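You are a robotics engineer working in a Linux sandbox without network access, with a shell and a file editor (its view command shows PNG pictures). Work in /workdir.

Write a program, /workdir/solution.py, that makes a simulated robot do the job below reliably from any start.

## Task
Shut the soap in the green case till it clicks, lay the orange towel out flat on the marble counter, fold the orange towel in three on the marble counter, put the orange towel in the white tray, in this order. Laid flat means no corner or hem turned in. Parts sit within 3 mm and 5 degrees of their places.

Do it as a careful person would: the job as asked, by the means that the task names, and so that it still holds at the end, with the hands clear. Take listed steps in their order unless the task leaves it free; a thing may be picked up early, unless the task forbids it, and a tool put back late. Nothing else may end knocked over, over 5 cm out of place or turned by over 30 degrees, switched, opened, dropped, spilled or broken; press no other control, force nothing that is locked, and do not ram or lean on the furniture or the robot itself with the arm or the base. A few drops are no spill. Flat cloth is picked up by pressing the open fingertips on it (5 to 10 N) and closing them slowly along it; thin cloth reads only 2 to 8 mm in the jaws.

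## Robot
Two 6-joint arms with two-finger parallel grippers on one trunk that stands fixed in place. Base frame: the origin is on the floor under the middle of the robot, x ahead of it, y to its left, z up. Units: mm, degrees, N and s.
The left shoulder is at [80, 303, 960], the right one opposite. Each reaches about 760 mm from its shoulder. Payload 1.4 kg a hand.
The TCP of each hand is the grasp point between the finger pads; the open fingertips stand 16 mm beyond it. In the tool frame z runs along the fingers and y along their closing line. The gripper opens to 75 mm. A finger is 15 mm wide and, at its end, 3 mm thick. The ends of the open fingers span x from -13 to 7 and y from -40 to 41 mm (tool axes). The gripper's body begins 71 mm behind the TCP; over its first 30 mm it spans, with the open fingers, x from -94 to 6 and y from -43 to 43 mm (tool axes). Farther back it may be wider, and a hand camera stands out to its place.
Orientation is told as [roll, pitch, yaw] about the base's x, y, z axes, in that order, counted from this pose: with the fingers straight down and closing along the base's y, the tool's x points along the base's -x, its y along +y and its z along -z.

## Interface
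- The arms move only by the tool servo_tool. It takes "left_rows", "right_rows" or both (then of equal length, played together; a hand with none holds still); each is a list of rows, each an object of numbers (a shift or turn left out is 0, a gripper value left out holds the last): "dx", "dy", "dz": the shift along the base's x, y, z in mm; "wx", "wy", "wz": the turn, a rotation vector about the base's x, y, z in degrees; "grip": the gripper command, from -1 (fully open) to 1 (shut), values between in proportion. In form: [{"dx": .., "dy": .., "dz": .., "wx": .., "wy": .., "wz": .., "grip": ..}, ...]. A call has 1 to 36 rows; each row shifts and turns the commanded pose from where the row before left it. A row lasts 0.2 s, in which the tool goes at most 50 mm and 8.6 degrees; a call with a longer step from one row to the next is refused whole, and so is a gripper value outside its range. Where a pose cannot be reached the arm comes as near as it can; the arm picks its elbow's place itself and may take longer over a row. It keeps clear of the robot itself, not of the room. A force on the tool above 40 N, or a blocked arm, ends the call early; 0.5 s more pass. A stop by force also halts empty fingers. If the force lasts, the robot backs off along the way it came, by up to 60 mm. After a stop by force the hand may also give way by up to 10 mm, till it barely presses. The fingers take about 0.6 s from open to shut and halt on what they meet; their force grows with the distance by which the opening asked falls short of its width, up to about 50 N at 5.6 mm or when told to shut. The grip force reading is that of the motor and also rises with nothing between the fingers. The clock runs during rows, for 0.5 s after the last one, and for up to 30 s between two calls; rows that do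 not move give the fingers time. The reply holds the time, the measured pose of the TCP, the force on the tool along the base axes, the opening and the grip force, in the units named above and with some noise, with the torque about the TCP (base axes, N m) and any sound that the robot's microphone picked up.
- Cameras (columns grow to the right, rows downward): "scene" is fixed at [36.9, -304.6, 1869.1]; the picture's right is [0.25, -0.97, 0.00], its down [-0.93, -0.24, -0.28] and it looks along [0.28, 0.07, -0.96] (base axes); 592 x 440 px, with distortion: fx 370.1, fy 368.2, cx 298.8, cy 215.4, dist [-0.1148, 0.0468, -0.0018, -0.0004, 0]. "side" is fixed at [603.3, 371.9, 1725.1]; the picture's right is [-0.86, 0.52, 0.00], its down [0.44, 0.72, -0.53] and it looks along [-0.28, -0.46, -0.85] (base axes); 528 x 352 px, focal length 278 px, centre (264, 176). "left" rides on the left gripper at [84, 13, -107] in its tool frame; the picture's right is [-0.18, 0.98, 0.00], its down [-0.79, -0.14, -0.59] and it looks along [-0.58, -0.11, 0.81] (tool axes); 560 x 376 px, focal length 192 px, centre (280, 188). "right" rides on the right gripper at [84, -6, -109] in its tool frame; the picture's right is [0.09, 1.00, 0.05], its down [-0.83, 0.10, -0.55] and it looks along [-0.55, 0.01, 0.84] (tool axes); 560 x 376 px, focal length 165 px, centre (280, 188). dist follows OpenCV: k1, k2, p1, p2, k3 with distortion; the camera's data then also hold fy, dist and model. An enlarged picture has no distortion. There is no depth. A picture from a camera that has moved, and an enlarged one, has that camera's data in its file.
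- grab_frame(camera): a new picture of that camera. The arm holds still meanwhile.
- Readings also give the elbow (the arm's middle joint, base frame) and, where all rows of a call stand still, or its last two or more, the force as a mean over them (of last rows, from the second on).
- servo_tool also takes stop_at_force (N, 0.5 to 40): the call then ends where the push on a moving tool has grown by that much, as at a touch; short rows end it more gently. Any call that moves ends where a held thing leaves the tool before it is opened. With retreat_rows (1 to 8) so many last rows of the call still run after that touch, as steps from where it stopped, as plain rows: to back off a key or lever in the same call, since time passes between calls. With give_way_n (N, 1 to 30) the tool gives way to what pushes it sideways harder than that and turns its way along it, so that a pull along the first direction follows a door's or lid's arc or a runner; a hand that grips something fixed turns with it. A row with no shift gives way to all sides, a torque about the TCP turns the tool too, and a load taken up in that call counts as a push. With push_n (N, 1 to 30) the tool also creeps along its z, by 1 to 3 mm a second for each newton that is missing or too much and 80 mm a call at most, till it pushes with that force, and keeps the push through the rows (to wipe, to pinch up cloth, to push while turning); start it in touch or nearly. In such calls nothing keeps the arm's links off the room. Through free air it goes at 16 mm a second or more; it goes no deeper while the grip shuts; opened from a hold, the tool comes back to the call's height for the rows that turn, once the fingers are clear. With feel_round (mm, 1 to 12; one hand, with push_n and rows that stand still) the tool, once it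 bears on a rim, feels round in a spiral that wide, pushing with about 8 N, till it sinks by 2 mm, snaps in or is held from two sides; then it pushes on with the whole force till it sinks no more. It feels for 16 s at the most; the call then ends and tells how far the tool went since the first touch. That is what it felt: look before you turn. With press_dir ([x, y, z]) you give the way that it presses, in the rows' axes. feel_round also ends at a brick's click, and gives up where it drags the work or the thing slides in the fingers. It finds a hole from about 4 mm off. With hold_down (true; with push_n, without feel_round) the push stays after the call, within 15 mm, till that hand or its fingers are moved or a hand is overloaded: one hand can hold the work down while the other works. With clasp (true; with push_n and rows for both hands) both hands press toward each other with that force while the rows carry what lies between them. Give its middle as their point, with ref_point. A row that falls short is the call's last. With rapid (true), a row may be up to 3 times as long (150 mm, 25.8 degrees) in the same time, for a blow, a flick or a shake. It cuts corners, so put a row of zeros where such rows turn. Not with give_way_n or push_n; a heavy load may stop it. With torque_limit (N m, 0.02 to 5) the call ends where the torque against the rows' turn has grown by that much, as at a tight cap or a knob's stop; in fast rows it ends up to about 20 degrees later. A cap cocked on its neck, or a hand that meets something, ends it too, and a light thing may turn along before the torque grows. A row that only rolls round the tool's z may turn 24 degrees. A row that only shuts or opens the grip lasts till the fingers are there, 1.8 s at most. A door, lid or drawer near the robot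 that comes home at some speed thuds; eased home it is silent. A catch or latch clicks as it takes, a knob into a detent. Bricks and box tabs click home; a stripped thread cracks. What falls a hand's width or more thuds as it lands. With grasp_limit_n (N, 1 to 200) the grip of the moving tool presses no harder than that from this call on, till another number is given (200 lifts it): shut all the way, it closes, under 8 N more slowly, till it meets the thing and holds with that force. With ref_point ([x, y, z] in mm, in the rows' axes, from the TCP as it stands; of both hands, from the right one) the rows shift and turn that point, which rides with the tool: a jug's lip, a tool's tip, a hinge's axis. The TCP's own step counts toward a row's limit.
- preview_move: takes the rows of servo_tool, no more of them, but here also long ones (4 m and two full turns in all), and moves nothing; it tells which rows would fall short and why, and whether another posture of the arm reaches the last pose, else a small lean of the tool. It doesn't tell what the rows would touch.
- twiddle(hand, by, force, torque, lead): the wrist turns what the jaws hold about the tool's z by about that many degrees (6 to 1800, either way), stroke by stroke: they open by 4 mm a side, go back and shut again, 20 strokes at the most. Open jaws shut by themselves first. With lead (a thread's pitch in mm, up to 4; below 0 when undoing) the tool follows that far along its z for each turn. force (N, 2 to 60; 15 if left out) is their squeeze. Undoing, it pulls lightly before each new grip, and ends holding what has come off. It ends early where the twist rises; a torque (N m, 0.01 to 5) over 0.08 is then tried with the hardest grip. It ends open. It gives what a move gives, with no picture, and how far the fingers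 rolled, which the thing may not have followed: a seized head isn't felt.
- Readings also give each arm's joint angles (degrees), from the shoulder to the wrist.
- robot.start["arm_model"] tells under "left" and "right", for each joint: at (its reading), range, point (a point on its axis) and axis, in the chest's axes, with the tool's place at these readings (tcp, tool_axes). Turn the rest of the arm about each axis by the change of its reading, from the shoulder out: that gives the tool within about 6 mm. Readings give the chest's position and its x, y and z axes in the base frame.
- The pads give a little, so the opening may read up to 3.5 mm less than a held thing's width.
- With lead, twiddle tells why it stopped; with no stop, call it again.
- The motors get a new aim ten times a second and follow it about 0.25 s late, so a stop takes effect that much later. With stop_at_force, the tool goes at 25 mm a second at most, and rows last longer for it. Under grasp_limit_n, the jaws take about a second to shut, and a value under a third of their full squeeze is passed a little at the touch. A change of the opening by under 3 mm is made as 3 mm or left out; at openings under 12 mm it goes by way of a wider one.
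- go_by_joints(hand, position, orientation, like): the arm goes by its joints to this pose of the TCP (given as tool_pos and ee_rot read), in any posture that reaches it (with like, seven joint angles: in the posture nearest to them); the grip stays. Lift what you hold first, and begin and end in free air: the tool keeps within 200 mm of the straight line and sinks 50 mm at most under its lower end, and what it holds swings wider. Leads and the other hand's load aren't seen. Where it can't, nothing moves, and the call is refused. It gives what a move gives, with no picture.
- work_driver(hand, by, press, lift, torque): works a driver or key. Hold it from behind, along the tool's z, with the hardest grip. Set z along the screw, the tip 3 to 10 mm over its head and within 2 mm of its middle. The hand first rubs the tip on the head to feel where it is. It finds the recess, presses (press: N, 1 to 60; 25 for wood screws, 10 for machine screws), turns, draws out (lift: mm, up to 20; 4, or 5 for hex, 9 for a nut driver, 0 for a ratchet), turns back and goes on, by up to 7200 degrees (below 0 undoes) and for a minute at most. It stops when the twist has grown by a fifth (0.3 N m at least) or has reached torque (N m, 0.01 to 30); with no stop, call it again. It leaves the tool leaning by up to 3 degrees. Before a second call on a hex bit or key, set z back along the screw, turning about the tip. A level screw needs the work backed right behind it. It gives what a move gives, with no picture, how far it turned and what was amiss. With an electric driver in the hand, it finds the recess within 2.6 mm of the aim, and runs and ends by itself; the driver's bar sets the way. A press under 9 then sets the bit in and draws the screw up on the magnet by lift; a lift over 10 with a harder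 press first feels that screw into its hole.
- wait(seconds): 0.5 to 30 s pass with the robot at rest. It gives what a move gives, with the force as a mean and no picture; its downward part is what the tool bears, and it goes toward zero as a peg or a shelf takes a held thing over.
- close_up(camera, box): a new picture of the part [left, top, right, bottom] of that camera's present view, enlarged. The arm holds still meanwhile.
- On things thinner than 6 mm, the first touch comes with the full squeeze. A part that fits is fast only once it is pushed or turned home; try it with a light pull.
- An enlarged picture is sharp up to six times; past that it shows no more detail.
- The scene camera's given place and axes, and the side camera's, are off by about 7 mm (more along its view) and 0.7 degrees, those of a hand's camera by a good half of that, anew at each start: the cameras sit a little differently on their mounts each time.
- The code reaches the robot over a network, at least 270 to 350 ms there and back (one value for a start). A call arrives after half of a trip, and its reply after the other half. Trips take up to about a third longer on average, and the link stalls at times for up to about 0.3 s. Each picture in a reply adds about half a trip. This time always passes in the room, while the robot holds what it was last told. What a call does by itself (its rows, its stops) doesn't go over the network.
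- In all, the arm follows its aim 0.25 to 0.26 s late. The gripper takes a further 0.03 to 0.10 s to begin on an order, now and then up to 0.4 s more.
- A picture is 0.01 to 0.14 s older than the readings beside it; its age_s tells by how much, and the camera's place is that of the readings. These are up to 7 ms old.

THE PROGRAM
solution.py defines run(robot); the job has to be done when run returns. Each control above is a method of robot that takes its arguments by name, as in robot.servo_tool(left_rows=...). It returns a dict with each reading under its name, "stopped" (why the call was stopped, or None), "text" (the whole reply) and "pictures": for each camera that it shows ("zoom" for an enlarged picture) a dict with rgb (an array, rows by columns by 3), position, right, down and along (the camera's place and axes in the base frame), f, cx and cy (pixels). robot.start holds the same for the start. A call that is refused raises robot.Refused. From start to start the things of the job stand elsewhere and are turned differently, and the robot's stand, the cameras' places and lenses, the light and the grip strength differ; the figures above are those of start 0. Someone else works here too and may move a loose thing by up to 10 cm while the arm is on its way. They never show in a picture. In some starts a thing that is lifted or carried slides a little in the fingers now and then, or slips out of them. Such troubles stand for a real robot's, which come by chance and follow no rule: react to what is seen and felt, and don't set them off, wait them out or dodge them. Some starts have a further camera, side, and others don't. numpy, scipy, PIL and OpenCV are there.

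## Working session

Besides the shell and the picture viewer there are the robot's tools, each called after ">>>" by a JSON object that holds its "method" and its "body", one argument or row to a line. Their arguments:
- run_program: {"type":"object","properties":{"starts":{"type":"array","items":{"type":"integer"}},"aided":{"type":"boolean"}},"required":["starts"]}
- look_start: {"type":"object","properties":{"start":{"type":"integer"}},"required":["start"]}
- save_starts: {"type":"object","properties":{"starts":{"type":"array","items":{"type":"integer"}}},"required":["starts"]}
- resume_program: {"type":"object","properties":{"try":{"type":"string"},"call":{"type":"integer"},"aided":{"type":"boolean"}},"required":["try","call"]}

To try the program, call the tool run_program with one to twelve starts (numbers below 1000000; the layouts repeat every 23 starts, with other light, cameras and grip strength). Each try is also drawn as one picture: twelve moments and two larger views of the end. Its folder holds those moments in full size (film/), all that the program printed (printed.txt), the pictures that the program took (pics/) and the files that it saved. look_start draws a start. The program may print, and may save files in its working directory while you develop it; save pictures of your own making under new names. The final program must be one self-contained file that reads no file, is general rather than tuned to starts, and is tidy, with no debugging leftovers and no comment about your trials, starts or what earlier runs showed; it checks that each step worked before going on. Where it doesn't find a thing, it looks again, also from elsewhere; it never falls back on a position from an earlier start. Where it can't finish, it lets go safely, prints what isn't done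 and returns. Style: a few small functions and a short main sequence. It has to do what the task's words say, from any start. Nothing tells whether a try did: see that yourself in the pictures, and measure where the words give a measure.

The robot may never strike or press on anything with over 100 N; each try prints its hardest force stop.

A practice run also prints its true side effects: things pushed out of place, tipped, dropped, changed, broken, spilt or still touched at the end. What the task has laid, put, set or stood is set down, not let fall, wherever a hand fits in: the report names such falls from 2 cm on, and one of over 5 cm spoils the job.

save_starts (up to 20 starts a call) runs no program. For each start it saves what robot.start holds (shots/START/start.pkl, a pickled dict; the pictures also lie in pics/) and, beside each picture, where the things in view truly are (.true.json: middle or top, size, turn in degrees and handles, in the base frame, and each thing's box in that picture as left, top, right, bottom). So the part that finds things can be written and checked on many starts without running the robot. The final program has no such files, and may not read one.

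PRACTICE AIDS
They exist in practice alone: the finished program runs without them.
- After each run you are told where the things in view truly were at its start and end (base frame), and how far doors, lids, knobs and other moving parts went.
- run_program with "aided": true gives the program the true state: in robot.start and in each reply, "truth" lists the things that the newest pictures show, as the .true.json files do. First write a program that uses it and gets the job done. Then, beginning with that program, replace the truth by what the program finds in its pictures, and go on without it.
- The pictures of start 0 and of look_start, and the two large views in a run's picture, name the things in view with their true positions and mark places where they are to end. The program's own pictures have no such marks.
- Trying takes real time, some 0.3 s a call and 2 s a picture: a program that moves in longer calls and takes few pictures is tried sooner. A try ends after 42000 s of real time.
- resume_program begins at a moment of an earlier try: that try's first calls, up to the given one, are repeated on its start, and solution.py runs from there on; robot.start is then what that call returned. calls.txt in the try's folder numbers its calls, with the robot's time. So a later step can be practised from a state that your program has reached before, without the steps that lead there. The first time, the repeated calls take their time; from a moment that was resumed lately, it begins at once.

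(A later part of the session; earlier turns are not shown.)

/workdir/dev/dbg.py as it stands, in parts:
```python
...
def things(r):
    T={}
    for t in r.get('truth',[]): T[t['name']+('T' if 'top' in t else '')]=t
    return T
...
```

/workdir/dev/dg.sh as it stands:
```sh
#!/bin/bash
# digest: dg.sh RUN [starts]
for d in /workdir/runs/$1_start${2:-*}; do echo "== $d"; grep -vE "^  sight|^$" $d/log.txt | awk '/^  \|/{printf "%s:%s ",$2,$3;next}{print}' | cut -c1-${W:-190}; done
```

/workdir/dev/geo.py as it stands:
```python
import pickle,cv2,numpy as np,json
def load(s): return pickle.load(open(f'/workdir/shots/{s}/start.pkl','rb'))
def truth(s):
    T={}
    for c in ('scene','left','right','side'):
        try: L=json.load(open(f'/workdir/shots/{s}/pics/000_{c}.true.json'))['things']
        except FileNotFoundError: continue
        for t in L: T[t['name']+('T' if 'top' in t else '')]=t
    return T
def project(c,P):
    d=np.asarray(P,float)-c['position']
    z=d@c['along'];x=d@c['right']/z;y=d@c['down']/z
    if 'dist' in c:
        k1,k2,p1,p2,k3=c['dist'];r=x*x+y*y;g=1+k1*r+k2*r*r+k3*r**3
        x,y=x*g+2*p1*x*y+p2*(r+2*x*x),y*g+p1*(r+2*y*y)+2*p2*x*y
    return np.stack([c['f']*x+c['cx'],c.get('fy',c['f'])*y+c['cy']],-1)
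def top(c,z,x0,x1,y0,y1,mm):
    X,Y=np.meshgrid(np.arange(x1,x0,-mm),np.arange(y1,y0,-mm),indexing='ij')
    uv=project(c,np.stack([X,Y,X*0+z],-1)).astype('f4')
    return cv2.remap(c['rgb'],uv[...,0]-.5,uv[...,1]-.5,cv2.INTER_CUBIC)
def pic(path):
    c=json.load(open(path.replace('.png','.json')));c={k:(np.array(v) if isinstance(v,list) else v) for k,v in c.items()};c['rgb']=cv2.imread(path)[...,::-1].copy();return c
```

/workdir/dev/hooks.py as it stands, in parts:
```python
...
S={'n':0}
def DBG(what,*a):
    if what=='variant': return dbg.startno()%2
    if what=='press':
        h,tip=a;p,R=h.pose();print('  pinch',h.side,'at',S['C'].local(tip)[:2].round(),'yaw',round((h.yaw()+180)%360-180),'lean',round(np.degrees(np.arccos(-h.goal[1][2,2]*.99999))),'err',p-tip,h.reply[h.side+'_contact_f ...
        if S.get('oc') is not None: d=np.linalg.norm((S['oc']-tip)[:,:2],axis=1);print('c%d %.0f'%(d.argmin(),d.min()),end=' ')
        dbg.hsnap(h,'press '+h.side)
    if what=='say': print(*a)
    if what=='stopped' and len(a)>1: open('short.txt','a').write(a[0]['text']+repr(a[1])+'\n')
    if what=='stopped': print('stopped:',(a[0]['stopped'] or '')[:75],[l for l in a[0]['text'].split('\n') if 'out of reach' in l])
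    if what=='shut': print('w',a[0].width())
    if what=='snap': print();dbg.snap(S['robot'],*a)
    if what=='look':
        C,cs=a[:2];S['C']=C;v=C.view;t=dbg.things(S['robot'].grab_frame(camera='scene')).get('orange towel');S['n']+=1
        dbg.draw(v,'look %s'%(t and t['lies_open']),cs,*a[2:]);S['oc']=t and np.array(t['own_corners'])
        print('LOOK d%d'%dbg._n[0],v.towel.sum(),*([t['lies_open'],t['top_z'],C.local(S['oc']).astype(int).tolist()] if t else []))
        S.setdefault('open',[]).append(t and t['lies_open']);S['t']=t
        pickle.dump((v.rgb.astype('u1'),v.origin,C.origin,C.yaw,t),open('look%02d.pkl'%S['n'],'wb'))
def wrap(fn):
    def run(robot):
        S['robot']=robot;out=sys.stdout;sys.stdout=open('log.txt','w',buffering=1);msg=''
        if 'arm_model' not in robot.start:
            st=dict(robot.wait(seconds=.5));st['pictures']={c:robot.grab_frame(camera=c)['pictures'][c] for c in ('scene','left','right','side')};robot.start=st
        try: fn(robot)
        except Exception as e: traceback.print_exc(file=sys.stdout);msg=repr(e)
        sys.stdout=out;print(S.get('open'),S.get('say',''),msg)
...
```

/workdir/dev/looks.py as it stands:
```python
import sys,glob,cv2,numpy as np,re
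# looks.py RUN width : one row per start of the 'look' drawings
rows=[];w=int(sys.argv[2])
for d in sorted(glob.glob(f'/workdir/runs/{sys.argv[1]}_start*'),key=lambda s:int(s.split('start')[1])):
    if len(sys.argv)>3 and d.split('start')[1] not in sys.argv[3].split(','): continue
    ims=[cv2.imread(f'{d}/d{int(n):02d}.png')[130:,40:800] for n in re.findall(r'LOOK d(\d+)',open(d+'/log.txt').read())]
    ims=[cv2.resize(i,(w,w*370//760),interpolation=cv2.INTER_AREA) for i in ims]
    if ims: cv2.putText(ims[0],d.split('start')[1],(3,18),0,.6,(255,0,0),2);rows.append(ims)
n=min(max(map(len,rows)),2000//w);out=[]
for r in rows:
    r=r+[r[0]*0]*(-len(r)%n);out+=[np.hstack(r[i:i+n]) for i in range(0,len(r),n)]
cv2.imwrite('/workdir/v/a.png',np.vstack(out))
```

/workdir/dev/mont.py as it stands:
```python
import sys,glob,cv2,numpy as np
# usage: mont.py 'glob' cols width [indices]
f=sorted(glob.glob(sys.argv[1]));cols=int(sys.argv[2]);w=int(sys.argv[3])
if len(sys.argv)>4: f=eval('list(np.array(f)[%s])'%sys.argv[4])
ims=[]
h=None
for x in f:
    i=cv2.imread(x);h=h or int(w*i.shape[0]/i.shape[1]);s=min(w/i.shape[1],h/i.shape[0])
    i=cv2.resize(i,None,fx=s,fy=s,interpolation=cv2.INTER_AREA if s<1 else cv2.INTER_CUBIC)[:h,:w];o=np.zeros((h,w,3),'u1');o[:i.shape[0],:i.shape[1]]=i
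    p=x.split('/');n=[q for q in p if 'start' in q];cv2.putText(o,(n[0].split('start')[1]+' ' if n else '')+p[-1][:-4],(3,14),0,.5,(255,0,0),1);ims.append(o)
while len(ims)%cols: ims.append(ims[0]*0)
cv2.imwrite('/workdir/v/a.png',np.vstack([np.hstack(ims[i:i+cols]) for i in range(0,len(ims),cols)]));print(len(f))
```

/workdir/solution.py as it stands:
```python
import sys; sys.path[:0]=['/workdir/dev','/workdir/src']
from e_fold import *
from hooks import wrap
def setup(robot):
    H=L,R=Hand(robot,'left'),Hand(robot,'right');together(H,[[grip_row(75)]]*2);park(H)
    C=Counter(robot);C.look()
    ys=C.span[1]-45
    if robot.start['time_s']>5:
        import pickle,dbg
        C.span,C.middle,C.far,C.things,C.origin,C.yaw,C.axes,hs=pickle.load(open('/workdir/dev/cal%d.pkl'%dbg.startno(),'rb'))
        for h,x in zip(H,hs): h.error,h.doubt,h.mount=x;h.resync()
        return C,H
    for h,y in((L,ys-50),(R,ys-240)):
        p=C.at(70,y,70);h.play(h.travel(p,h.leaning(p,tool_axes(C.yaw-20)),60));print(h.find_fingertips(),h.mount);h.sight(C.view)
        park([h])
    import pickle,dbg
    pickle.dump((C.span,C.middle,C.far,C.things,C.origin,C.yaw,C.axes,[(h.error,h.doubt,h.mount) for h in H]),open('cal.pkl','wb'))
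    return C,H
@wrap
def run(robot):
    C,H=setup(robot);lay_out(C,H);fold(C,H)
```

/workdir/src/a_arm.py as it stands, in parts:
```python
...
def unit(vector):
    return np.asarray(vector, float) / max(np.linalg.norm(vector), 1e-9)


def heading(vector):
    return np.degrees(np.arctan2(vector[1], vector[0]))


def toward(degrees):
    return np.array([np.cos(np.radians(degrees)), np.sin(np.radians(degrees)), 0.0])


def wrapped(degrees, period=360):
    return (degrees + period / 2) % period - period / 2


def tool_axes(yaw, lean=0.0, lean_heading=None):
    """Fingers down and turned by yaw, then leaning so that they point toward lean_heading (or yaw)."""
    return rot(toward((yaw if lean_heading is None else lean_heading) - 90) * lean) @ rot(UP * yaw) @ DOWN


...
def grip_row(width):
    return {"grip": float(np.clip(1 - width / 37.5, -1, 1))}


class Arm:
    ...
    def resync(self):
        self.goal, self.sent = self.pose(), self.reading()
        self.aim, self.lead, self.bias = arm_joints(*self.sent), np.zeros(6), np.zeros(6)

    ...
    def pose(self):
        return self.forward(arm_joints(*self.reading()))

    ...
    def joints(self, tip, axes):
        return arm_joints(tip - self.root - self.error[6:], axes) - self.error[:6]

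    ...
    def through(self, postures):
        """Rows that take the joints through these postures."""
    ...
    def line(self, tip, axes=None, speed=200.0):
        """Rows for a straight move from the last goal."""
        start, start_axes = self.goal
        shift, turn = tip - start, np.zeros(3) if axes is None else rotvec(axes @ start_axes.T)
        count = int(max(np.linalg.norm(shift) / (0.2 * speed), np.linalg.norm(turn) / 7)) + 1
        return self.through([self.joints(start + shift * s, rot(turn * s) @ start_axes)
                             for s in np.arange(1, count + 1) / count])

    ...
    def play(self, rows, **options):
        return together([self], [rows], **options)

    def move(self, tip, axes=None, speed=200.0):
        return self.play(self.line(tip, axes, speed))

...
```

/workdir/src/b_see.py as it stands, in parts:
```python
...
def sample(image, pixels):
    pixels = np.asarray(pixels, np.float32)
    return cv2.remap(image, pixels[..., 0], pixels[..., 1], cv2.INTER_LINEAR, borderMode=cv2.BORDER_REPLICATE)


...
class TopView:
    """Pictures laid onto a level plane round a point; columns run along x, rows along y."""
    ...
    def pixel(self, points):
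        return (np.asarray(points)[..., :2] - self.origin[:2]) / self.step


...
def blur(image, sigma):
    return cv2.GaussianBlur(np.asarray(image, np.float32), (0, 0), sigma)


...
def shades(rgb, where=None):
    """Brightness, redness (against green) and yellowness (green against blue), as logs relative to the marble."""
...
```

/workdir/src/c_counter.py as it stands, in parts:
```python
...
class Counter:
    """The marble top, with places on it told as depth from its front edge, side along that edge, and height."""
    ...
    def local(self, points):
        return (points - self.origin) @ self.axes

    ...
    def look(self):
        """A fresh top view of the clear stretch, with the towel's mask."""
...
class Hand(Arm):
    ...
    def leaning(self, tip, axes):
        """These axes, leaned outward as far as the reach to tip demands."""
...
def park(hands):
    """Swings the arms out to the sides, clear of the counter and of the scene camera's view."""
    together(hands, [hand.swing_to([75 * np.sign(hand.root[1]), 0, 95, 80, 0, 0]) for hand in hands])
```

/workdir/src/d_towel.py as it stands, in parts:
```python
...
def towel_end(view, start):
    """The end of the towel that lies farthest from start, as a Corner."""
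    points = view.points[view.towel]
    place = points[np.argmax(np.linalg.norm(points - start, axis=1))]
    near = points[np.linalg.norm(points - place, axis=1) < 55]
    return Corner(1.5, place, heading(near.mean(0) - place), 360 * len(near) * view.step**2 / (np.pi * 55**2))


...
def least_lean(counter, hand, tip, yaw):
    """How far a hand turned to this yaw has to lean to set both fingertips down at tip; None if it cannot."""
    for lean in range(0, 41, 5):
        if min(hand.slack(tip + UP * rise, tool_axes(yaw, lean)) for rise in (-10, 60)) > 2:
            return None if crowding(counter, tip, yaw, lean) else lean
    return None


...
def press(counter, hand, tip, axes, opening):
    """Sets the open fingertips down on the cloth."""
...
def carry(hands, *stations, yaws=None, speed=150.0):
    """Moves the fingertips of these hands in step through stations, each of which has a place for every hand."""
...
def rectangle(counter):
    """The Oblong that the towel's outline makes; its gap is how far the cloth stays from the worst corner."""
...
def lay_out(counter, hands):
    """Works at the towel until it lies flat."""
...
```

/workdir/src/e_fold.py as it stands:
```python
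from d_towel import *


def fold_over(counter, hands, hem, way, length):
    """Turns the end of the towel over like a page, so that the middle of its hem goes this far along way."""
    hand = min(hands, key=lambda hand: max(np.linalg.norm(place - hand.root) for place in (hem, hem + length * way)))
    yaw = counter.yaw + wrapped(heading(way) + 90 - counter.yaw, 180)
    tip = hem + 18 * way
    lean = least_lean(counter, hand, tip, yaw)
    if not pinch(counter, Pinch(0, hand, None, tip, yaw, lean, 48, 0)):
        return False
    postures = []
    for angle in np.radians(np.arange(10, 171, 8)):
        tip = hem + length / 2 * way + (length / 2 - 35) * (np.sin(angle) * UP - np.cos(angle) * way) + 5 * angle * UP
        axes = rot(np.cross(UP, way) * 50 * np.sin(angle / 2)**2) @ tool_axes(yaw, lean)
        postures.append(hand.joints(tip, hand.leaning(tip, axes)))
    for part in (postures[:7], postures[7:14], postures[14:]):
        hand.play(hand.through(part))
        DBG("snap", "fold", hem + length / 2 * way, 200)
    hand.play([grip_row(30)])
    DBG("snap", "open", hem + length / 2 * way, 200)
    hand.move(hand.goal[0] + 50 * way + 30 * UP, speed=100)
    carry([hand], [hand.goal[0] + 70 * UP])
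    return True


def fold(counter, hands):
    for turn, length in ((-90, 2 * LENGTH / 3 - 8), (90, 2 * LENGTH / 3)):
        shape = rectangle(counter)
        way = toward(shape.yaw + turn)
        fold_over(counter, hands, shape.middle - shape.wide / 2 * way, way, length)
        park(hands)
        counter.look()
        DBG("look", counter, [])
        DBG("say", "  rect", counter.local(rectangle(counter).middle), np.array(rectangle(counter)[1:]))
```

View /workdir/v/a.png

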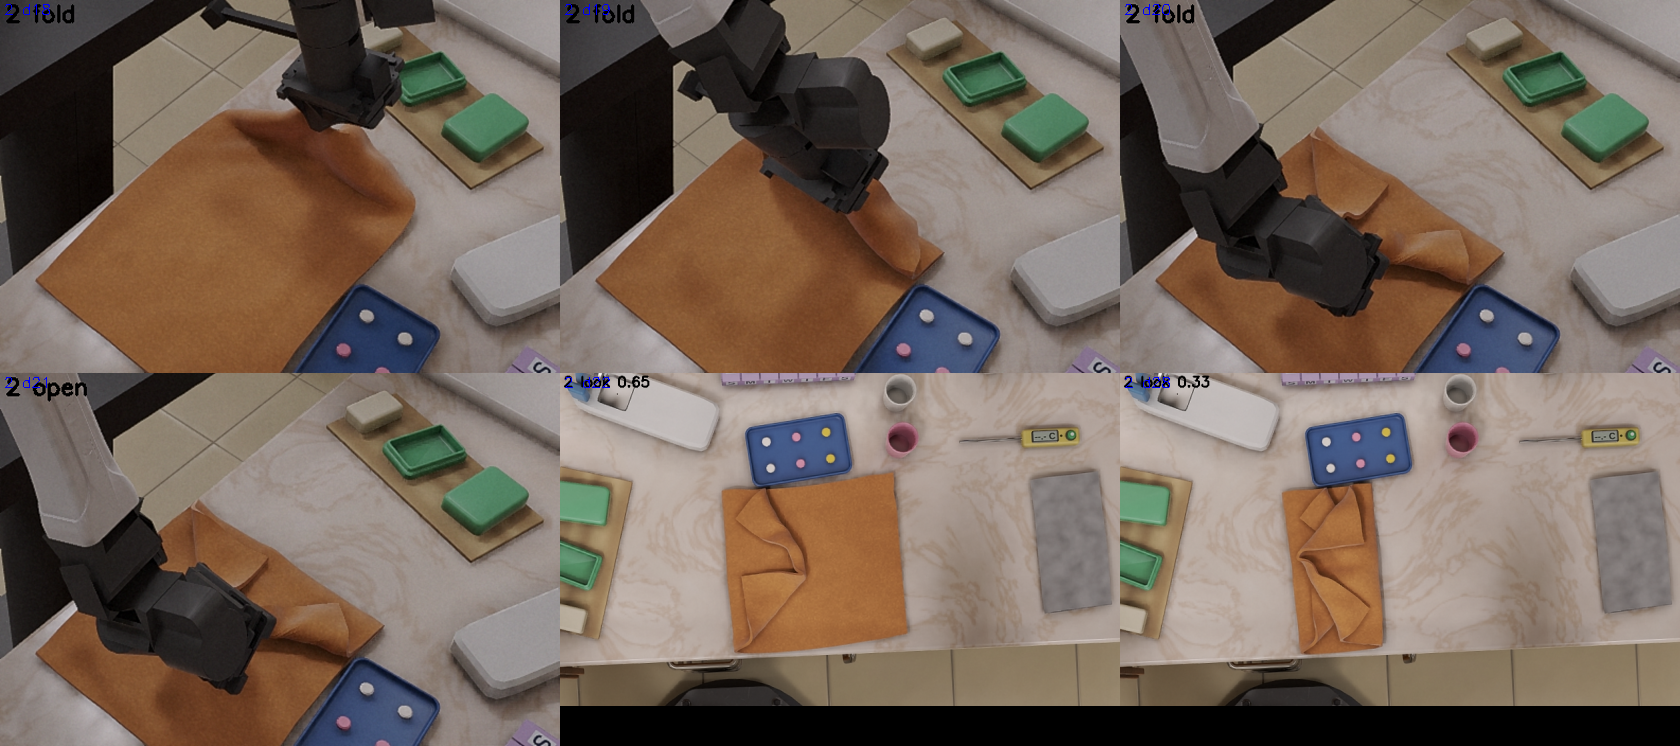

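```bash
cd /workdir; for s in 2 5 13; do cp runs/029_start$s/cal.pkl dev/cal$s.pkl; done; python - <<'E'
open('src/e_fold.py','w').write('''from d_towel import *


def turn_over(counter, hands, spot, goal):
    """Pinches the cloth between a spot and the hem behind it, and lays that spot face down at goal."""
    hand = min(hands, key=lambda hand: max(np.linalg.norm(place - hand.root) for place in (spot, goal)))
    way, radius = unit(goal - spot), np.linalg.norm(goal - spot) / 2
    yaw = counter.yaw + wrapped(heading(way) + 90 - counter.yaw, 180)
    lean = least_lean(counter, hand, spot - 22 * way, yaw)
    press(counter, hand, spot - 22 * way, tool_axes(yaw, lean), 46)
    rows = hand.line(spot - 2 * UP, speed=20)
    hand.play([row | grip_row(width) for row, width in zip(rows, np.linspace(40, 0, len(rows)))] + [grip_row(0)])
    DBG("shut", hand)
    postures = []
    for angle in np.radians(np.arange(12, 181, 8)):
        tip = (spot + goal) / 2 + radius * (0.85 * np.sin(angle) * UP - np.cos(angle) * way) + 9 * angle * UP
        axes = rot(np.cross(UP, way) * 55 * np.sin(angle / 2)**2) @ tool_axes(yaw, lean)
        postures.append(hand.joints(tip, hand.leaning(tip, axes)))
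    for part in (postures[:11], postures[11:]):
        hand.play(hand.through(part))
        DBG("snap", "fold", goal, 200)
    hand.play([grip_row(30)])
    hand.move(hand.goal[0] + 60 * way + 10 * UP, speed=100)
    carry([hand], [hand.goal[0] + 70 * UP])
    return True


def fold(counter, hands):
    for turn, length in ((-90, 2 * LENGTH / 3 - 8), (90, 2 * LENGTH / 3)):
        shape = rectangle(counter)
        way, away = toward(shape.yaw + turn), toward(shape.yaw)
        corner = shape.middle - shape.wide / 2 * way - shape.deep / 2 * away
        turn_over(counter, hands, corner + 40 * way + 15 * away, corner + (length - 45) * way + 15 * away)
        park(hands)
        counter.look()
        DBG("look", counter, [])
        loose, goal = towel_end(counter.view, shape.middle + 2000 * way), corner + length * way + shape.deep * away
        turn_over(counter, hands, loose.place + 42 * toward(loose.inward), goal - 47 * unit(way + away))
        park(hands)
        counter.look()
        DBG("look", counter, [])
        DBG("say", "  rect", counter.local(rectangle(counter).middle), np.array(rectangle(counter)[1:]))
''')
s=open('solution.py').read()
s=s.replace("lay_out(C,H);fold","DBG('look',C,[]);fold").replace("h.resync()\n","h.resync()\n        C.look()\n")
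open('solution.py','w').write(s)
E
awk '{printf "%s:%s ",$1,substr($4,1,2)}' runs/029_start2/calls.txt | cut -c720-860
```

```text
19:se 120:se 121:cl 122:se 123:se 124:se 125:se 126:se 127:se 128:cl 129:cl 130:cl 131:gr 132:se 133:gr 134:se 135:se 136:cl 137:se 138:se 13
```

>>> {"method": "resume_program", "body": {
  "try": "029_start13",
  "call": 79,
  "aided": true
}}

```text
start 13: the program ran to its end; ended at 162 s after 3 calls; force stops 0; side effects: none; picture: runs/030_start13/film.png
truly, at the start (base frame, mm): green soap case middle [385.0, 215.0, 773.0], turned -7.0 degrees; small soap cake middle [307.0, 197.0, 775.0], turned -96.0 degrees; soap case lid middle [485.0, 198.0, 774.0], turned 173.0 degrees; orange towel middle [443.0, -338.0, 776.0], its own corners [[409.0, -248.0, 761.0], [522.0, -342.0, 761.0], [605.0, -348.0, 766.0], [321.0, -403.0, 762.0]], 33% lying open; marble counter top [415.0, 237.0, 758.0], turned -86.0 degrees; white tray top [417.0, 397.0, 762.0], turned 0.0 degrees; white tray middle [417.0, 397.0, 770.0], turned 0.0 degrees; tablet counting tray middle [574.0, -128.0, 763.0], turned -117.0 degrees; soap board middle [408.0, 211.0, 761.0], turned -5.0 degrees; medicine cup middle [595.0, -283.0, 778.0], turned 4.0 degrees; blue face flannel middle [564.0, 636.0, 763.0], its own corners [[539.0, 546.0, 761.0], [540.0, 547.0, 766.0], [516.0, 713.0, 766.0], [513.0, 712.0, 761.0]], 56% lying open; tablet crusher middle [586.0, 91.0, 791.0], turned -19.0 degrees; crusher lever middle [610.0, 161.0, 902.0], turned to 80.0 degrees (shut 0.0, open 80.0); comb middle [627.0, 414.0, 760.0], turned -90.0 degrees; medicine cup middle [665.0, -279.0, 778.0], turned 4.0 degrees; top tablet drawer middle [434.0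, 453.0, 576.0], slid to 0.0 (shut 0.0, open 380.0)
truly, at the end (base frame, mm): green soap case middle [385.0, 215.0, 773.0], turned -7.0 degrees; small soap cake middle [307.0, 197.0, 775.0], turned -96.0 degrees; soap case lid middle [485.0, 198.0, 774.0], turned 173.0 degrees; orange towel middle [383.0, -82.0, 761.0], its own corners [[473.0, 126.0, 761.0], [523.0, -263.0, 767.0], [281.0, -281.0, 763.0], [241.0, 91.0, 737.0]], 97% lying open; marble counter top [415.0, 237.0, 758.0], turned -86.0 degrees; white tray top [417.0, 397.0, 762.0], turned 0.0 degrees; grey face flannel middle [455.0, -547.0, 763.0], its own corners [[561.0, -579.0, 761.0], [560.0, -578.0, 766.0], [363.0, -601.0, 766.0], [363.0, -604.0, 761.0]], 55% lying open; white tray middle [417.0, 397.0, 770.0], turned 0.0 degrees
truly, parts that move: crusher lever turns from 0 (shut) to 80 (open) degrees: 80 at the start, 80 to 80 on the way, 80 at the end; top tablet drawer slides from 0 (shut) to 380 (open) mm: 0 at the start, 0 to 0 on the way, 0 at the end; top hearing drawer slides from 0 (shut) to 380 (open) mm: 25.4 at the start, 25.4 to 25.4 on the way, 25.4 at the end; sunday lid turns from 0 (shut) to 115 (open) degrees: -0 at the start, -0 to -0 on the way, -0 at the end; monday lid turns from 0 (shut) to 115 (open) degrees: -0 at the start, -0 to -0 on the way, -0 at the end; tuesday lid turns from 0 (shut) to 115 (open) degrees: -0 at the start, -0 to -0 on the way, -0 at the end; wednesday lid turns from 0 (shut) to 115 (open) degrees: -0 at the start, -0 to -0 on the way, -0 at the end; main top cupboard door turns from 0 (shut) to 100 (open) degrees: 13 at the start, 13 to 13 on the way, 13 at the end
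None  KeyError('scene')
```

```bash
cd /workdir; sed -i "s/if 'arm_model' not in robot.start:/if robot.start['time_s']>1:/" dev/hooks.py
```

```text
(no output)
```

>>> {"method": "resume_program", "body": {
  "try": "029_start2",
  "call": 127,
  "aided": true
}}

```text
start 2: the program ran to its end; ended at 409 s after 89 calls; force stops 0; side effects: none; picture: runs/031_start2/film.png
truly, at the start (base frame, mm): green soap case middle [408.0, 227.0, 780.0], turned -20.0 degrees; small soap cake middle [329.0, 234.0, 781.0], turned -12.0 degrees; soap case lid middle [497.0, 213.0, 780.0], turned -7.0 degrees; orange towel middle [452.0, -304.0, 783.0], its own corners [[411.0, -213.0, 767.0], [531.0, -300.0, 767.0], [613.0, -312.0, 772.0], [331.0, -389.0, 767.0]], 36% lying open; marble counter top [416.0, 264.0, 765.0], turned -87.0 degrees; white tray top [418.0, 451.0, 768.0], turned 3.0 degrees; white tray middle [418.0, 451.0, 777.0], turned 3.0 degrees; tablet middle [571.0, -156.0, 771.0], turned 10.0 degrees; soap board middle [426.0, 216.0, 767.0], turned -11.0 degrees; tablet counting tray middle [583.0, -108.0, 769.0], turned -80.0 degrees; tablet middle [603.0, -105.0, 771.0], turned 10.0 degrees; tablet middle [610.0, -149.0, 771.0], turned 10.0 degrees; blue face flannel middle [567.0, 662.0, 770.0], its own corners [[542.0, 572.0, 767.0], [543.0, 573.0, 773.0], [520.0, 739.0, 773.0], [516.0, 739.0, 767.0]], 56% lying open; medicine cup middle [594.0, -257.0, 785.0], turned 3.0 degrees; top tablet drawer middle [393.0, 478.0, 582.0], slid to 42.6 (shut 0.0, open 380.0); comb middle [623.0, 479.0, 767.0], turned -89.0 degrees
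truly, at the end (base frame, mm): green soap case middle [408.0, 227.0, 780.0], turned -20.0 degrees; small soap cake middle [329.0, 234.0, 781.0], turned -12.0 degrees; soap case lid middle [497.0, 213.0, 780.0], turned -7.0 degrees; orange towel middle [371.0, -45.0, 775.0], its own corners [[432.0, -160.0, 776.0], [479.0, -63.0, 794.0], [321.0, 66.0, 783.0], [261.0, -29.0, 775.0]], 35% lying open; marble counter top [416.0, 264.0, 765.0], turned -87.0 degrees; white tray top [418.0, 451.0, 768.0], turned 3.0 degrees; white tray middle [418.0, 451.0, 777.0], turned 3.0 degrees; grey face flannel middle [452.0, -520.0, 770.0], its own corners [[557.0, -553.0, 767.0], [556.0, -552.0, 773.0], [360.0, -573.0, 773.0], [360.0, -577.0, 767.0]], 55% lying open
truly, parts that move: top tablet drawer slides from 0 (shut) to 380 (open) mm: 42.6 at the start, 42.6 to 42.6 on the way, 42.6 at the end; top hearing drawer slides from 0 (shut) to 380 (open) mm: 0 at the start, 0 to 0 on the way, 0 at the end; crusher lever turns from 0 (shut) to 80 (open) degrees: 80 at the start, 80 to 80 on the way, 80 at the end; sunday lid turns from 0 (shut) to 115 (open) degrees: -0 at the start, -0 to -0 on the way, -0 at the end; monday lid turns from 0 (shut) to 115 (open) degrees: -0 at the start, -0 to -0 on the way, -0 at the end; wednesday lid turns from 0 (shut) to 115 (open) degrees: -0 at the start, -0 to -0 on the way, -0 at the end; thursday lid turns from 0 (shut) to 115 (open) degrees: -0 at the start, -0 to -0 on the way, -0 at the end; tuesday lid turns from 0 (shut) to 115 (open) degrees: -0 at the start, -0 to -0 on the way, -0 at the end
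[0.96, 0.72, 0.62, 0.43, 0.35]
```

```bash
cd /workdir; dev/dg.sh 031 | grep -vE "no sight|^True" | cut -c1-150; python dev/mont.py 'runs/031_start2/d*.png' 5 400 '[2,3,4,6,7,8,11,12,15,16]'
```

```text
== /workdir/runs/031_start2
LOOK d1 94826 0.96 774.0 [[249, 126, 3], [271, -248, 6], [36, -271, 7], [14, 120, 3]]
  pinch right at [14. 99.] yaw 6 lean 0 err [ 1.7 -0.8 11.1] 6.5 c3 22 w 5.5
LOOK d5 70057 0.72 802.0 [[146, 73, 2], [265, -252, 5], [22, -257, 7], [31, -133, 26]]
  pinch right at [149.  53.] yaw 30 lean 10 err [1.  1.4 7.2] 5.2 c0 21 w 3.6
LOOK d9 61224 0.62 793.0 [[224, -156, 16], [247, -271, 5], [6, -261, 7], [32, -137, 8]]
  rect [ 119.4 -141.7    0. ] [  0.5 238.  258.9  12.8]
  pinch right at [  11. -249.] yaw 1 lean 0 err [-1.9  0.4  4.2] 8.9 c2 13 w 3.9
LOOK d13 41702 0.43 799.0 [[188, -145, 17], [48, -170, 5], [58, 66, 28], [12, -30, 12]]
  pinch right at [  54. -151.] yaw -53 lean 0 err [-1.4  0.5  6.3] 10.7 c1 20 w 6.2
LOOK d17 33209 0.35 808.0 [[155, -154, 11], [206, -59, 29], [54, 76, 18], [-9, -15, 10]]
  rect [ 95.8 -31.9   0. ] [-38.8 240.6 136.8  19.8]
10
```

View /workdir/v/a.png

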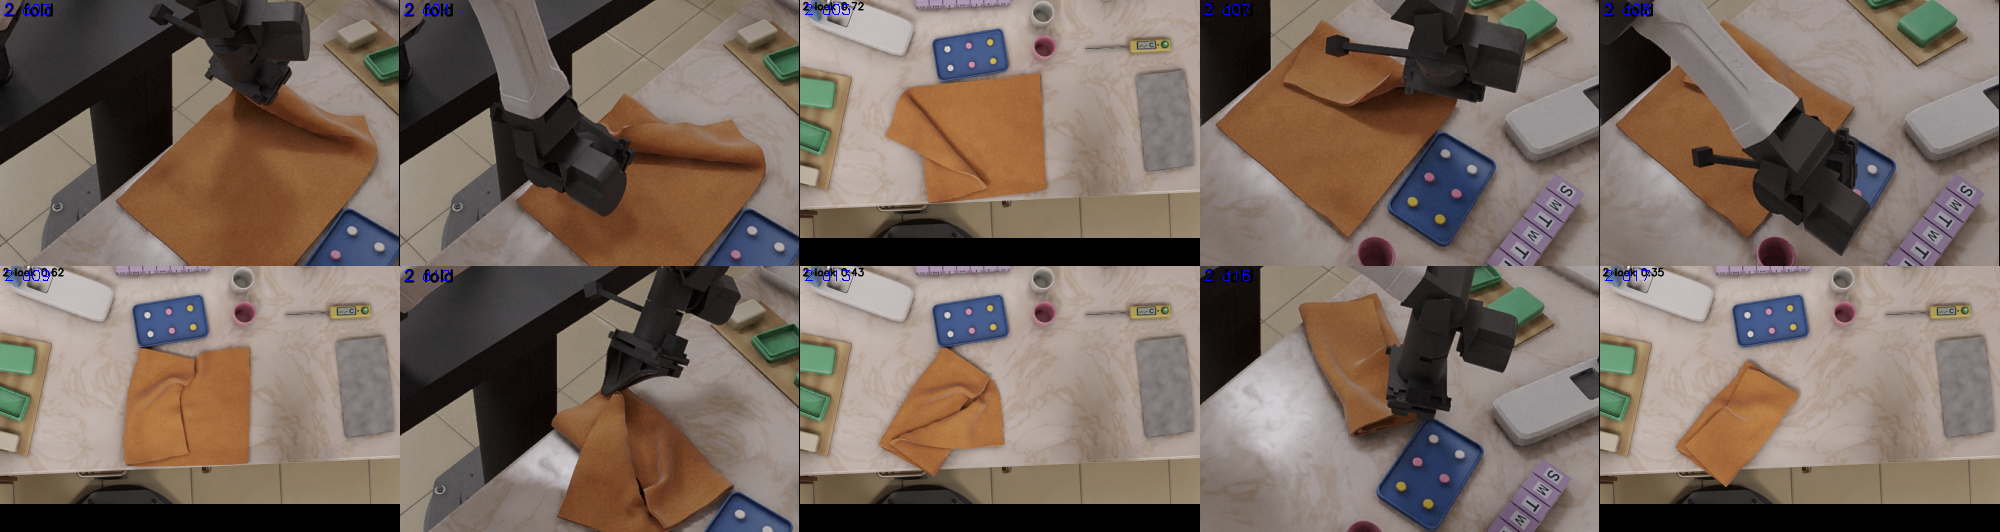

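```bash
cd /workdir; python - <<'E'
open('src/e_fold.py','w').write('''from d_towel import *


def turn_over(counter, hands, spot, goal):
    """Pinches the cloth between a spot and the hem behind it, and lays that spot face down at goal."""
    hand = min(hands, key=lambda hand: max(np.linalg.norm(place - hand.root) for place in (spot, goal)))
    way, radius = toward(heading(goal - spot)), np.linalg.norm(goal - spot) / 2
    yaw = counter.yaw + wrapped(heading(way) + 90 - counter.yaw, 180)
    lean = least_lean(counter, hand, spot - 22 * way, yaw)
    press(counter, hand, spot - 22 * way, tool_axes(yaw, lean), 46)
    rows = hand.line(spot - 2 * UP, speed=20)
    hand.play([row | grip_row(width) for row, width in zip(rows, np.linspace(40, 0, len(rows)))] + [grip_row(0)])
    DBG("shut", hand)
    DBG("where", hand)
    postures = []
    for share in np.arange(1, 21) / 20:
        tip = spot + share * (goal - spot) + 0.65 * radius * np.sin(np.pi * share) * UP
        axes = rot(np.cross(UP, way) * 55 * share) @ tool_axes(yaw, lean)
        postures.append(hand.joints(tip, hand.leaning(tip, axes)))
    for part in np.split(np.array(postures), 4):
        hand.play(hand.through(part))
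        DBG("where", hand)
    DBG("snap", "fold", goal, 200)
    hand.play([grip_row(36)])
    DBG("where", hand)
    hand.move(hand.goal[0] + 40 * way + 40 * UP, speed=100)
    carry([hand], [hand.goal[0] + 50 * UP])
    return True


def farthest(view, direction):
    points = view.points[view.towel]
    return points[np.argmax(points @ direction)]


def fold(counter, hands):
    for turn, bare, height in ((-90, LENGTH / 3 + 10, 35), (90, 8, 45)):
        shape = rectangle(counter)
        way, away = toward(shape.yaw + turn), toward(shape.yaw)
        corner = shape.middle - shape.wide / 2 * way - shape.deep / 2 * away
        turn_over(counter, hands, corner + 40 * way + 15 * away, corner + (shape.wide - bare - 40) * way + 5 * away + height * UP)
        park(hands)
        view = counter.look()
        DBG("look", counter, [])
        near, far = farthest(view, way - away), farthest(view, way + away)
        way, away = toward(heading(far - near) + turn), unit(far - near)
        loose = towel_end(view, far + 2000 * way)
        turn_over(counter, hands, loose.place + 42 * toward(loose.inward), far - bare * way - 40 * unit(way + away) + height * UP)
        park(hands)
        counter.look()
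        DBG("look", counter, [])
        DBG("say", "  rect", counter.local(rectangle(counter).middle), np.array(rectangle(counter)[1:]))
''')
s=open('dev/hooks.py').read()
s=s.replace("    if what=='say'","""    if what=='where':
        t=dbg.things(S['robot'].grab_frame(camera='scene')).get('orange towel');C=S['C']
        print('   tip',C.local(a[0].pose()[0]).astype(int),*(C.local(np.array(t['own_corners'])).astype(int) if t else []))
    if what=='say'""")
open('dev/hooks.py','w').write(s)
E
```

```text
(no output)
```

>>> {"method": "resume_program", "body": {
  "try": "029_start2",
  "call": 127,
  "aided": true
}}

```text
start 2: the program ran to its end; ended at 424 s after 121 calls; force stops 0; side effects: none; picture: runs/032_start2/film.png
truly, at the start (base frame, mm): green soap case middle [408.0, 227.0, 780.0], turned -20.0 degrees; small soap cake middle [329.0, 234.0, 781.0], turned -12.0 degrees; soap case lid middle [497.0, 213.0, 780.0], turned -7.0 degrees; orange towel middle [452.0, -304.0, 783.0], its own corners [[411.0, -213.0, 767.0], [531.0, -300.0, 767.0], [613.0, -312.0, 772.0], [331.0, -389.0, 767.0]], 36% lying open; marble counter top [416.0, 264.0, 765.0], turned -87.0 degrees; white tray top [418.0, 451.0, 768.0], turned 3.0 degrees; white tray middle [418.0, 451.0, 777.0], turned 3.0 degrees; tablet middle [571.0, -156.0, 771.0], turned 10.0 degrees; soap board middle [426.0, 216.0, 767.0], turned -11.0 degrees; tablet counting tray middle [583.0, -108.0, 769.0], turned -80.0 degrees; tablet middle [603.0, -105.0, 771.0], turned 10.0 degrees; tablet middle [610.0, -149.0, 771.0], turned 10.0 degrees; blue face flannel middle [567.0, 662.0, 770.0], its own corners [[542.0, 572.0, 767.0], [543.0, 573.0, 773.0],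 [520.0, 739.0, 773.0], [516.0, 739.0, 767.0]], 56% lying open; medicine cup middle [594.0, -257.0, 785.0], turned 3.0 degrees; top tablet drawer middle [393.0, 478.0, 582.0], slid to 42.6 (shut 0.0, open 380.0); comb middle [623.0, 479.0, 767.0], turned -89.0 degrees
truly, at the end (base frame, mm): green soap case middle [408.0, 227.0, 780.0], turned -20.0 degrees; small soap cake middle [329.0, 234.0, 781.0], turned -12.0 degrees; soap case lid middle [497.0, 213.0, 780.0], turned -7.0 degrees; orange towel middle [402.0, -88.0, 774.0], its own corners [[536.0, -118.0, 775.0], [513.0, -41.0, 795.0], [279.0, -55.0, 788.0], [300.0, -152.0, 784.0]], 38% lying open; marble counter top [416.0, 264.0, 765.0], turned -87.0 degrees; white tray top [418.0, 451.0, 768.0], turned 3.0 degrees; white tray middle [418.0, 451.0, 777.0], turned 3.0 degrees; grey face flannel middle [452.0, -520.0, 770.0], its own corners [[557.0, -553.0, 767.0], [556.0, -552.0, 773.0], [360.0, -573.0, 773.0], [360.0, -577.0, 767.0]], 55% lying open
truly, parts that move: top tablet drawer slides from 0 (shut) to 380 (open) mm: 42.6 at the start, 42.6 to 42.6 on the way, 42.6 at the end; top hearing drawer slides from 0 (shut) to 380 (open) mm: 0 at the start, 0 to 0 on the way, 0 at the end; crusher lever turns from 0 (shut) to 80 (open) degrees: 80 at the start, 80 to 80 on the way, 80 at the end; sunday lid turns from 0 (shut) to 115 (open) degrees: -0 at the start, -0 to -0 on the way, -0 at the end; monday lid turns from 0 (shut) to 115 (open) degrees: -0 at the start, -0 to -0 on the way, -0 at the end; wednesday lid turns from 0 (shut) to 115 (open) degrees: -0 at the start, -0 to -0 on the way, -0 at the end; tuesday lid turns from 0 (shut) to 115 (open) degrees: -0 at the start, -0 to -0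 on the way, -0 at the end; thursday lid turns from 0 (shut) to 115 (open) degrees: -0 at the start, -0 to -0 on the way, -0 at the end
[0.96, 0.72, 0.64, 0.45, 0.38]
```

```bash
cd /workdir; dev/dg.sh 032 | grep -vE "no sight|^True" | tr -s ' ' | cut -c1-150; python dev/looks.py 032 400
```

```text
== /workdir/runs/032_start2
LOOK d1 94822 0.96 774.0 [[249, 126, 3], [271, -248, 6], [36, -271, 7], [14, 120, 3]]
 pinch right at [15. 99.] yaw 2 lean 0 err [ 0.6 1.1 10.9] 8.1 c3 22 w 5.7
 tip [18 91 11] [245 136 2] [ 264 -253 5] [ 21 -255 7] [17 92 0]
 tip [15 34 44] [217 136 20] [ 264 -253 5] [ 22 -255 7] [15 34 33]
 tip [14 -6 70] [173 122 2] [ 264 -252 5] [ 22 -255 7] [15 -4 60]
 tip [ 13 -46 65] [144 99 2] [ 264 -252 5] [ 22 -255 7] [ 14 -42 56]
 tip [ 11 -87 35] [125 77 2] [ 264 -252 5] [ 22 -255 7] [ 12 -82 28]
 tip [ 9 -87 35] [125 77 2] [ 264 -252 5] [ 22 -255 7] [ 13 -122 42]
LOOK d4 70891 0.72 800.0 [[125, 77, 2], [264, -252, 5], [22, -255, 7], [12, -129, 25]]
 pinch right at [123. 55.] yaw 40 lean 5 err [-0.4 0.2 6.9] 7.2 c0 23 w 3.4
 tip [133 43 7] [142 53 3] [ 264 -252 5] [ 22 -255 7] [ 9 -121 32]
 tip [162 5 43] [174 15 39] [ 264 -252 5] [ 22 -255 7] [ 4 -112 36]
 tip [183 -26 63] [196 -15 61] [ 264 -252 5] [ 22 -255 7] [ 11 -136 9]
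 tip [208 -56 64] [220 -46 64] [ 264 -252 5] [ 22 -255 7] [ 19 -137 8]
 tip [232 -87 34] [243 -78 36] [ 264 -254 5] [ 22 -255 7] [ 31 -140 8]
 tip [232 -87 34] [251 -95 44] [ 264 -254 5] [ 22 -255 7] [ 30 -140 8]
LOOK d7 63515 0.64 788.0 [[254, -136, 13], [255, -263, 5], [16, -257, 7], [29, -140, 8]]
 rect [ 130.1 -134.7 0. ] [ 0.5 246.2 257. 8.5]
 pinch right at [ 19. -241.] yaw 4 lean 0 err [-1. 0.7 5.3] 11.7 c2 17 w 6.5
 tip [ 18 -224 6] [ 255 -136 13] [ 251 -269 5] [ 16 -227 5] [ 28 -143 8]
 tip [ 19 -175 51] [ 255 -136 13] [ 219 -279 7] [ 17 -175 50] [ 26 -139 8]
 tip [ 19 -130 77] [ 254 -136 14] [ 170 -265 6] [ 16 -129 75] [ 26 -139 9]
 tip [ 18 -88 72] [ 253 -137 14] [ 141 -244 6] [ 14 -87 69] [ 25 -134 18]
 tip [ 15 -51 43] [ 253 -137 14] [ 121 -223 5] [ 10 -50 37] [ 23 -112 20]
 tip [ 14 -51 41] [ 253 -137 13] [ 133 -238 5] [ 8 -38 28] [ 25 -129 20]
LOOK d10 43668 0.45 803.0 [[253, -137, 13], [133, -238, 5], [8, -38, 28], [25, -129, 20]]
 pinch right at [ 124. -216.] yaw -31 lean 0 err [ 2.7 -1. 6.5] 8.0 c1 25 w 5.7
 tip [ 135 -197 8] [ 253 -136 13] [ 149 -205 9] [ 7 -39 28] [ 24 -131 18]
 tip [ 162 -162 50] [ 258 -134 13] [ 177 -166 51] [ 6 -43 29] [ 25 -133 17]
 tip [ 185 -126 79] [ 259 -134 13] [ 199 -130 80] [ 12 -34 23] [ 24 -132 18]
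 tip [203 -92 73] [ 259 -133 13] [214 -96 75] [ 13 -33 23] [ 24 -131 19]
 tip [226 -58 46] [ 266 -125 13] [235 -63 49] [ 16 -36 23] [ 30 -133 20]
 tip [228 -58 46] [ 266 -125 16] [252 -48 36] [ 16 -36 23] [ 30 -135 19]
LOOK d13 37240 0.38 795.0 [[260, -117, 10], [241, -39, 30], [7, -41, 23], [23, -139, 19]]
 rect [126.9 -78.4 0. ] [ 3.3 252.9 145.3 8.1]
```

View /workdir/v/a.png

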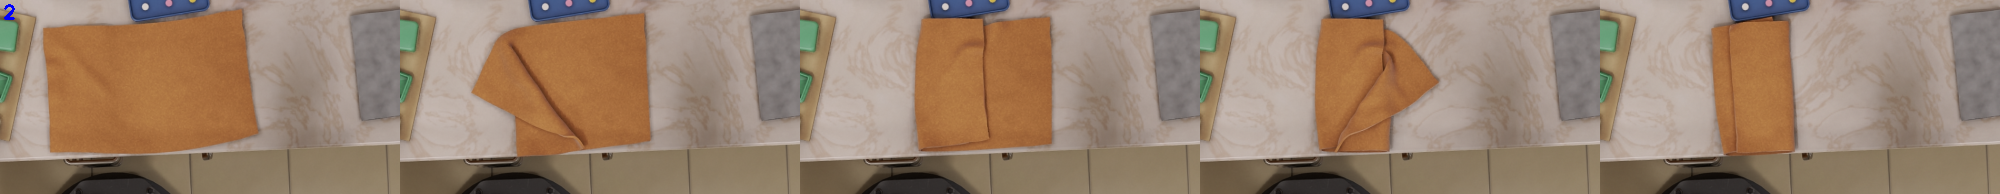

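```bash
cd /workdir
cat > dev/t12.py <<'E'
import sys,glob,time; sys.path[:0]=['/workdir/dev','/workdir/src']
from e_fold import *
from geo import load,truth,pic
TRAY = np.array([305.0, 205.0, 25.0])
def find_tray(counter):
    """The middle of the tray's floor, and the heading of its long side."""
    view = TopView(counter.at(190, counter.span[1] + 270, TRAY[2]), 400, 2.0)
    view.add(counter.robot.grab_frame(camera="scene")["pictures"]["scene"])
    bright, red, yellow = shades(view.rgb, view.seen & (counter.local(view.points)[..., 0] > 0))
    white = (view.seen & (bright > -0.4) & (np.abs(red + 0.04) < 0.1) & (np.abs(yellow + 0.05) < 0.12)).astype(np.float32)
    grid = np.stack(np.meshgrid(np.arange(-290, 290, 2.0), np.arange(-290, 290, 2.0), 0.0, indexing="ij"), -1)[:, :, 0]
    options, (long, short) = [], (TRAY[:2] / 4).astype(int)
    for yaw in counter.yaw + np.arange(-30, 31, 1.0):
        places = view.points.mean((0, 1)) + grid @ rot(-UP * yaw)
        pixels, rims = view.pixel(places), []
        for axis, half, length in ((0, long, 2 * short), (1, short, 2 * long)):
            steps = sum(np.abs(np.gradient(sample(tone, pixels), axis=axis)) for tone in (bright, red + yellow))
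            line = ndimage.uniform_filter1d(blur(np.minimum(steps, 0.04), 1), length - 14, axis=1 - axis)
            rims += [np.roll(line, way * half, axis) for way in (1, -1)]
        scores = np.mean(rims, 0) * ndimage.uniform_filter(sample(white, pixels), (2 * long, 2 * short), mode="constant")
        options.append((scores.max(), yaw, places.reshape(-1, 3)[scores.argmax()]))
    score, yaw, middle = max(options, key=lambda option: option[0])
    return middle - (TRAY[2] - 4) * UP, yaw, score
class R:
    def __init__(s,c): s.c=c
    def grab_frame(s,camera): return {'pictures':{'scene':s.c}}
def scenes():
    out={s:load(s)['pictures']['scene'] for s in range(40)}
    for f in sorted(glob.glob('/workdir/runs/0[1-9]*_start*/pics/00[23]_scene.png')):
        if int(f[14:17])>=14 and int(f[14:17]) not in(30,31,32): out[int(f.split('start')[1].split('/')[0])]=dict(pic(f),parked=1)
    return out
if __name__=='__main__':
  for s,c in scenes().items():
    T=truth(s)
    try: C=Counter(R(c))
    except Failed as e: print(s,e);continue
    t=time.time();m,y,sc=find_tray(C);tr=T['white trayT'];print(s,'P' if 'parked' in c else '',(m-tr['top']).round(),round(y-tr['yaw']),round(sc,3),end=' | ')
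  print(time.time()-t)
E
python dev/t12.py
```

```text
0  [ -4. -25.   3.] 0 0.023 | 1 P [11. -1.  7.] 0 0.035 | 2 P [ 3. -1.  1.] -1 0.031 | 3  [ -32. -359.    9.] -2 0.026 | 4  [  -2. -333.    4.] 0 0.02 | 5 P [  1. -23.  -1.] 2 0.031 | 6 P [9. 4. 2.] 0 0.036 | 7  [ 234. -379.    1.] -20 0.02 | 8 P [11. 11. -3.] 1 0.031 | 9 P [12. -8. -1.] 0 0.033 | 10  [ 278. -705.    4.] 11 0.021 | 11 P [-1.  5.  9.] 0 0.036 | 12 P [-0. -1.  9.] 0 0.035 | 13 P [24. -9.  7.] 0 0.033 | 14 P [-13.  -3.  -4.] 0 0.034 | 15  [  -5. -358.    0.] 0 0.022 | 16  [-12. -40.  -6.] -30 0.02 | 17  [ 196. -294.    1.] 5 0.022 | 18  [  9. -16.  -5.] 0 0.036 | 19  [  -4. -387.   -6.] 1 0.022 | 20  [  4. -72.   1.] 7 0.022 | 21  [-10.  14.  -3.] 1 0.036 | 22  [ -68. -341.   -6.] 1 0.019 | 23  [ -48. -324.   -5.] 1 0.021 | 24  [ -10. -357.    7.] 3 0.024 | 25  [-3.  3. -7.] 1 0.035 | 26  [ -26. -382.   -3.] -2 0.029 | 27  [  5. -50.   1.] -10 0.027 | 28  [  8. -50.  -6.] -4 0.023 | 29  [-6. -1. -3.] -1 0.033 | 30  [ 212. -352.   -8.] 20 0.026 | 31  [-2. -4. -2.] 1 0.036 | 32  [  -7. -334.   -7.] 0 0.024 | 33  [ 254. -312.   10.] -31 0.016 | 34  [ -76. -358.   -7.] -6 0.026 | 35  [ 14. -45.  -4.] 4 0.023 | 36  [ -48. -347.   -5.] -6 0.023 | 37  [  -6. -312.   -2.] 0 0.02 | 38  [ -18. -345.    3.] 2 0.023 | 39  [ -34. -356.   -2.] -4 0.027 | 0.5457139015197754
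```

```bash
cd /workdir; python - <<'E'
s=open('dev/t12.py').read()
s=s.replace("""            line = ndimage.uniform_filter1d(blur(np.minimum(steps, 0.04), 1), length - 14, axis=1 - axis)
            rims += [np.roll(line, way * half, axis) for way in (1, -1)]
""","""            line = ndimage.uniform_filter1d(blur(np.minimum(steps, 0.06), 1), length - 24, axis=1 - axis)
            inner = ndimage.uniform_filter1d(line, 2 * half - 24, axis=axis)
            rims += [np.roll(line, way * half, axis) - inner for way in (1, -1)]
""").replace("    score, yaw, middle = max(options, key=lambda option: option[0])","        ALL.append((scores,places))\n    score, yaw, middle = max(options, key=lambda option: option[0]);print('[%.3f]'%max(s[np.linalg.norm(p-middle,axis=-1)>40].max() for s,p in ALL),end='')").replace("    options, (long","    ALL=[]\n    options, (long").replace("    T=truth(s)\n","    T=truth(s)\n    if 'parked' not in c and s not in(18,21,25,29,31): continue\n")
open('dev/t12.py','w').write(s)
E
python dev/t12.py
```

```text
[0.031]1 P [11. -1.  7.] 0 0.047 | [0.032]2 P [ 3. -1.  1.] -1 0.035 | [0.032]5 P [-34. 200.  -1.] 0 0.033 | [0.022]6 P [9. 4. 2.] 0 0.045 | [0.034]8 P [11. 11. -3.] 1 0.039 | [0.029]9 P [ 2. -9. -1.] 0 0.04 | [0.035]11 P [-1.  5.  9.] 0 0.047 | [0.026]12 P [-2. -1.  9.] 0 0.045 | [0.026]13 P [14. -7.  7.] 0 0.037 | [0.026]14 P [-14.  -3.  -4.] -1 0.04 | [0.028]18  [  9. -16.  -5.] 0 0.047 | [0.033]21  [-10.  14.  -3.] 1 0.044 | [0.030]25  [-3.  3. -7.] 1 0.043 | [0.026]29  [-6.  1. -3.] -1 0.042 | [0.028]31  [-2. -4. -2.] 1 0.046 | 0.9870266914367676
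```

```bash
cd /workdir; python - <<'E'
s=open('dev/t12.py').read()
a=s.index("            steps = sum");b=s.index("        options.append")
s=s[:a]+"""            steps = [np.gradient(sample(tone, pixels), axis=axis).clip(-0.03, 0.03) for tone in (bright, red + yellow)]
            line = sum(np.abs(ndimage.uniform_filter1d(step, length - 24, axis=1 - axis)) for step in steps)
            rims += [np.roll(blur(line, 1), way * half, axis) for way in (1, -1)]
        scores = np.mean(np.sqrt(rims), 0)**2 * ndimage.uniform_filter(sample(white, pixels), (2 * long, 2 * short), mode="constant")
"""+s[b:]
open('dev/t12.py','w').write(s)
E
python dev/t12.py
```

```text
[0.027]1 P [11. -1.  7.] 0 0.044 | [0.026]2 P [ 3. -1.  1.] -1 0.03 | [0.027]5 P [-34. 200.  -1.] 0 0.031 | [0.018]6 P [19.  5.  2.] 0 0.044 | [0.027]8 P [11. 11. -3.] 1 0.034 | [0.023]9 P [ 2. -9. -1.] 0 0.039 | [0.031]11 P [-1.  5.  9.] 0 0.042 | [0.019]12 P [-2. -1.  9.] 0 0.041 | [0.024]13 P [24. -9.  7.] 0 0.036 | [0.017]14 P [-13.  -3.  -4.] 0 0.037 | [0.022]18  [  9. -16.  -5.] 0 0.043 | [0.027]21  [-9. 12. -3.] 0 0.038 | [0.020]25  [-2.  3. -7.] 0 0.038 | [0.023]29  [-6. -1. -3.] -1 0.037 | [0.022]31  [-2. -4. -2.] 1 0.04 | 0.8626124858856201
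```

```bash
cd /workdir; cat > dev/t13.py <<'E'
from t12 import *
S=scenes();ims=[]
for s in (1,2,5,8,9,11,13,21):
    C=Counter(R(S[s]));v=TopView(C.at(190,C.span[1]+270,25),(240,330),2.0).add(S[s]);b,r,y=shades(v.rgb,v.seen&(C.local(v.points)[...,0]>0))
    im=np.hstack([np.dstack([128+(r+y)*500]*3).clip(0,255),v.rgb]);ims.append(im.transpose(1,0,2)[::-1,::-1,::-1])
cv2.imwrite('/workdir/v/a.png',np.vstack([np.hstack(ims[:4]),np.hstack(ims[4:])]))
E
cd dev; python t13.py
```

```text
[ WARN:0@3.349] global loadsave.cpp:1063 imwrite_ Unsupported depth image for selected encoder is fallbacked to CV_8U.
```

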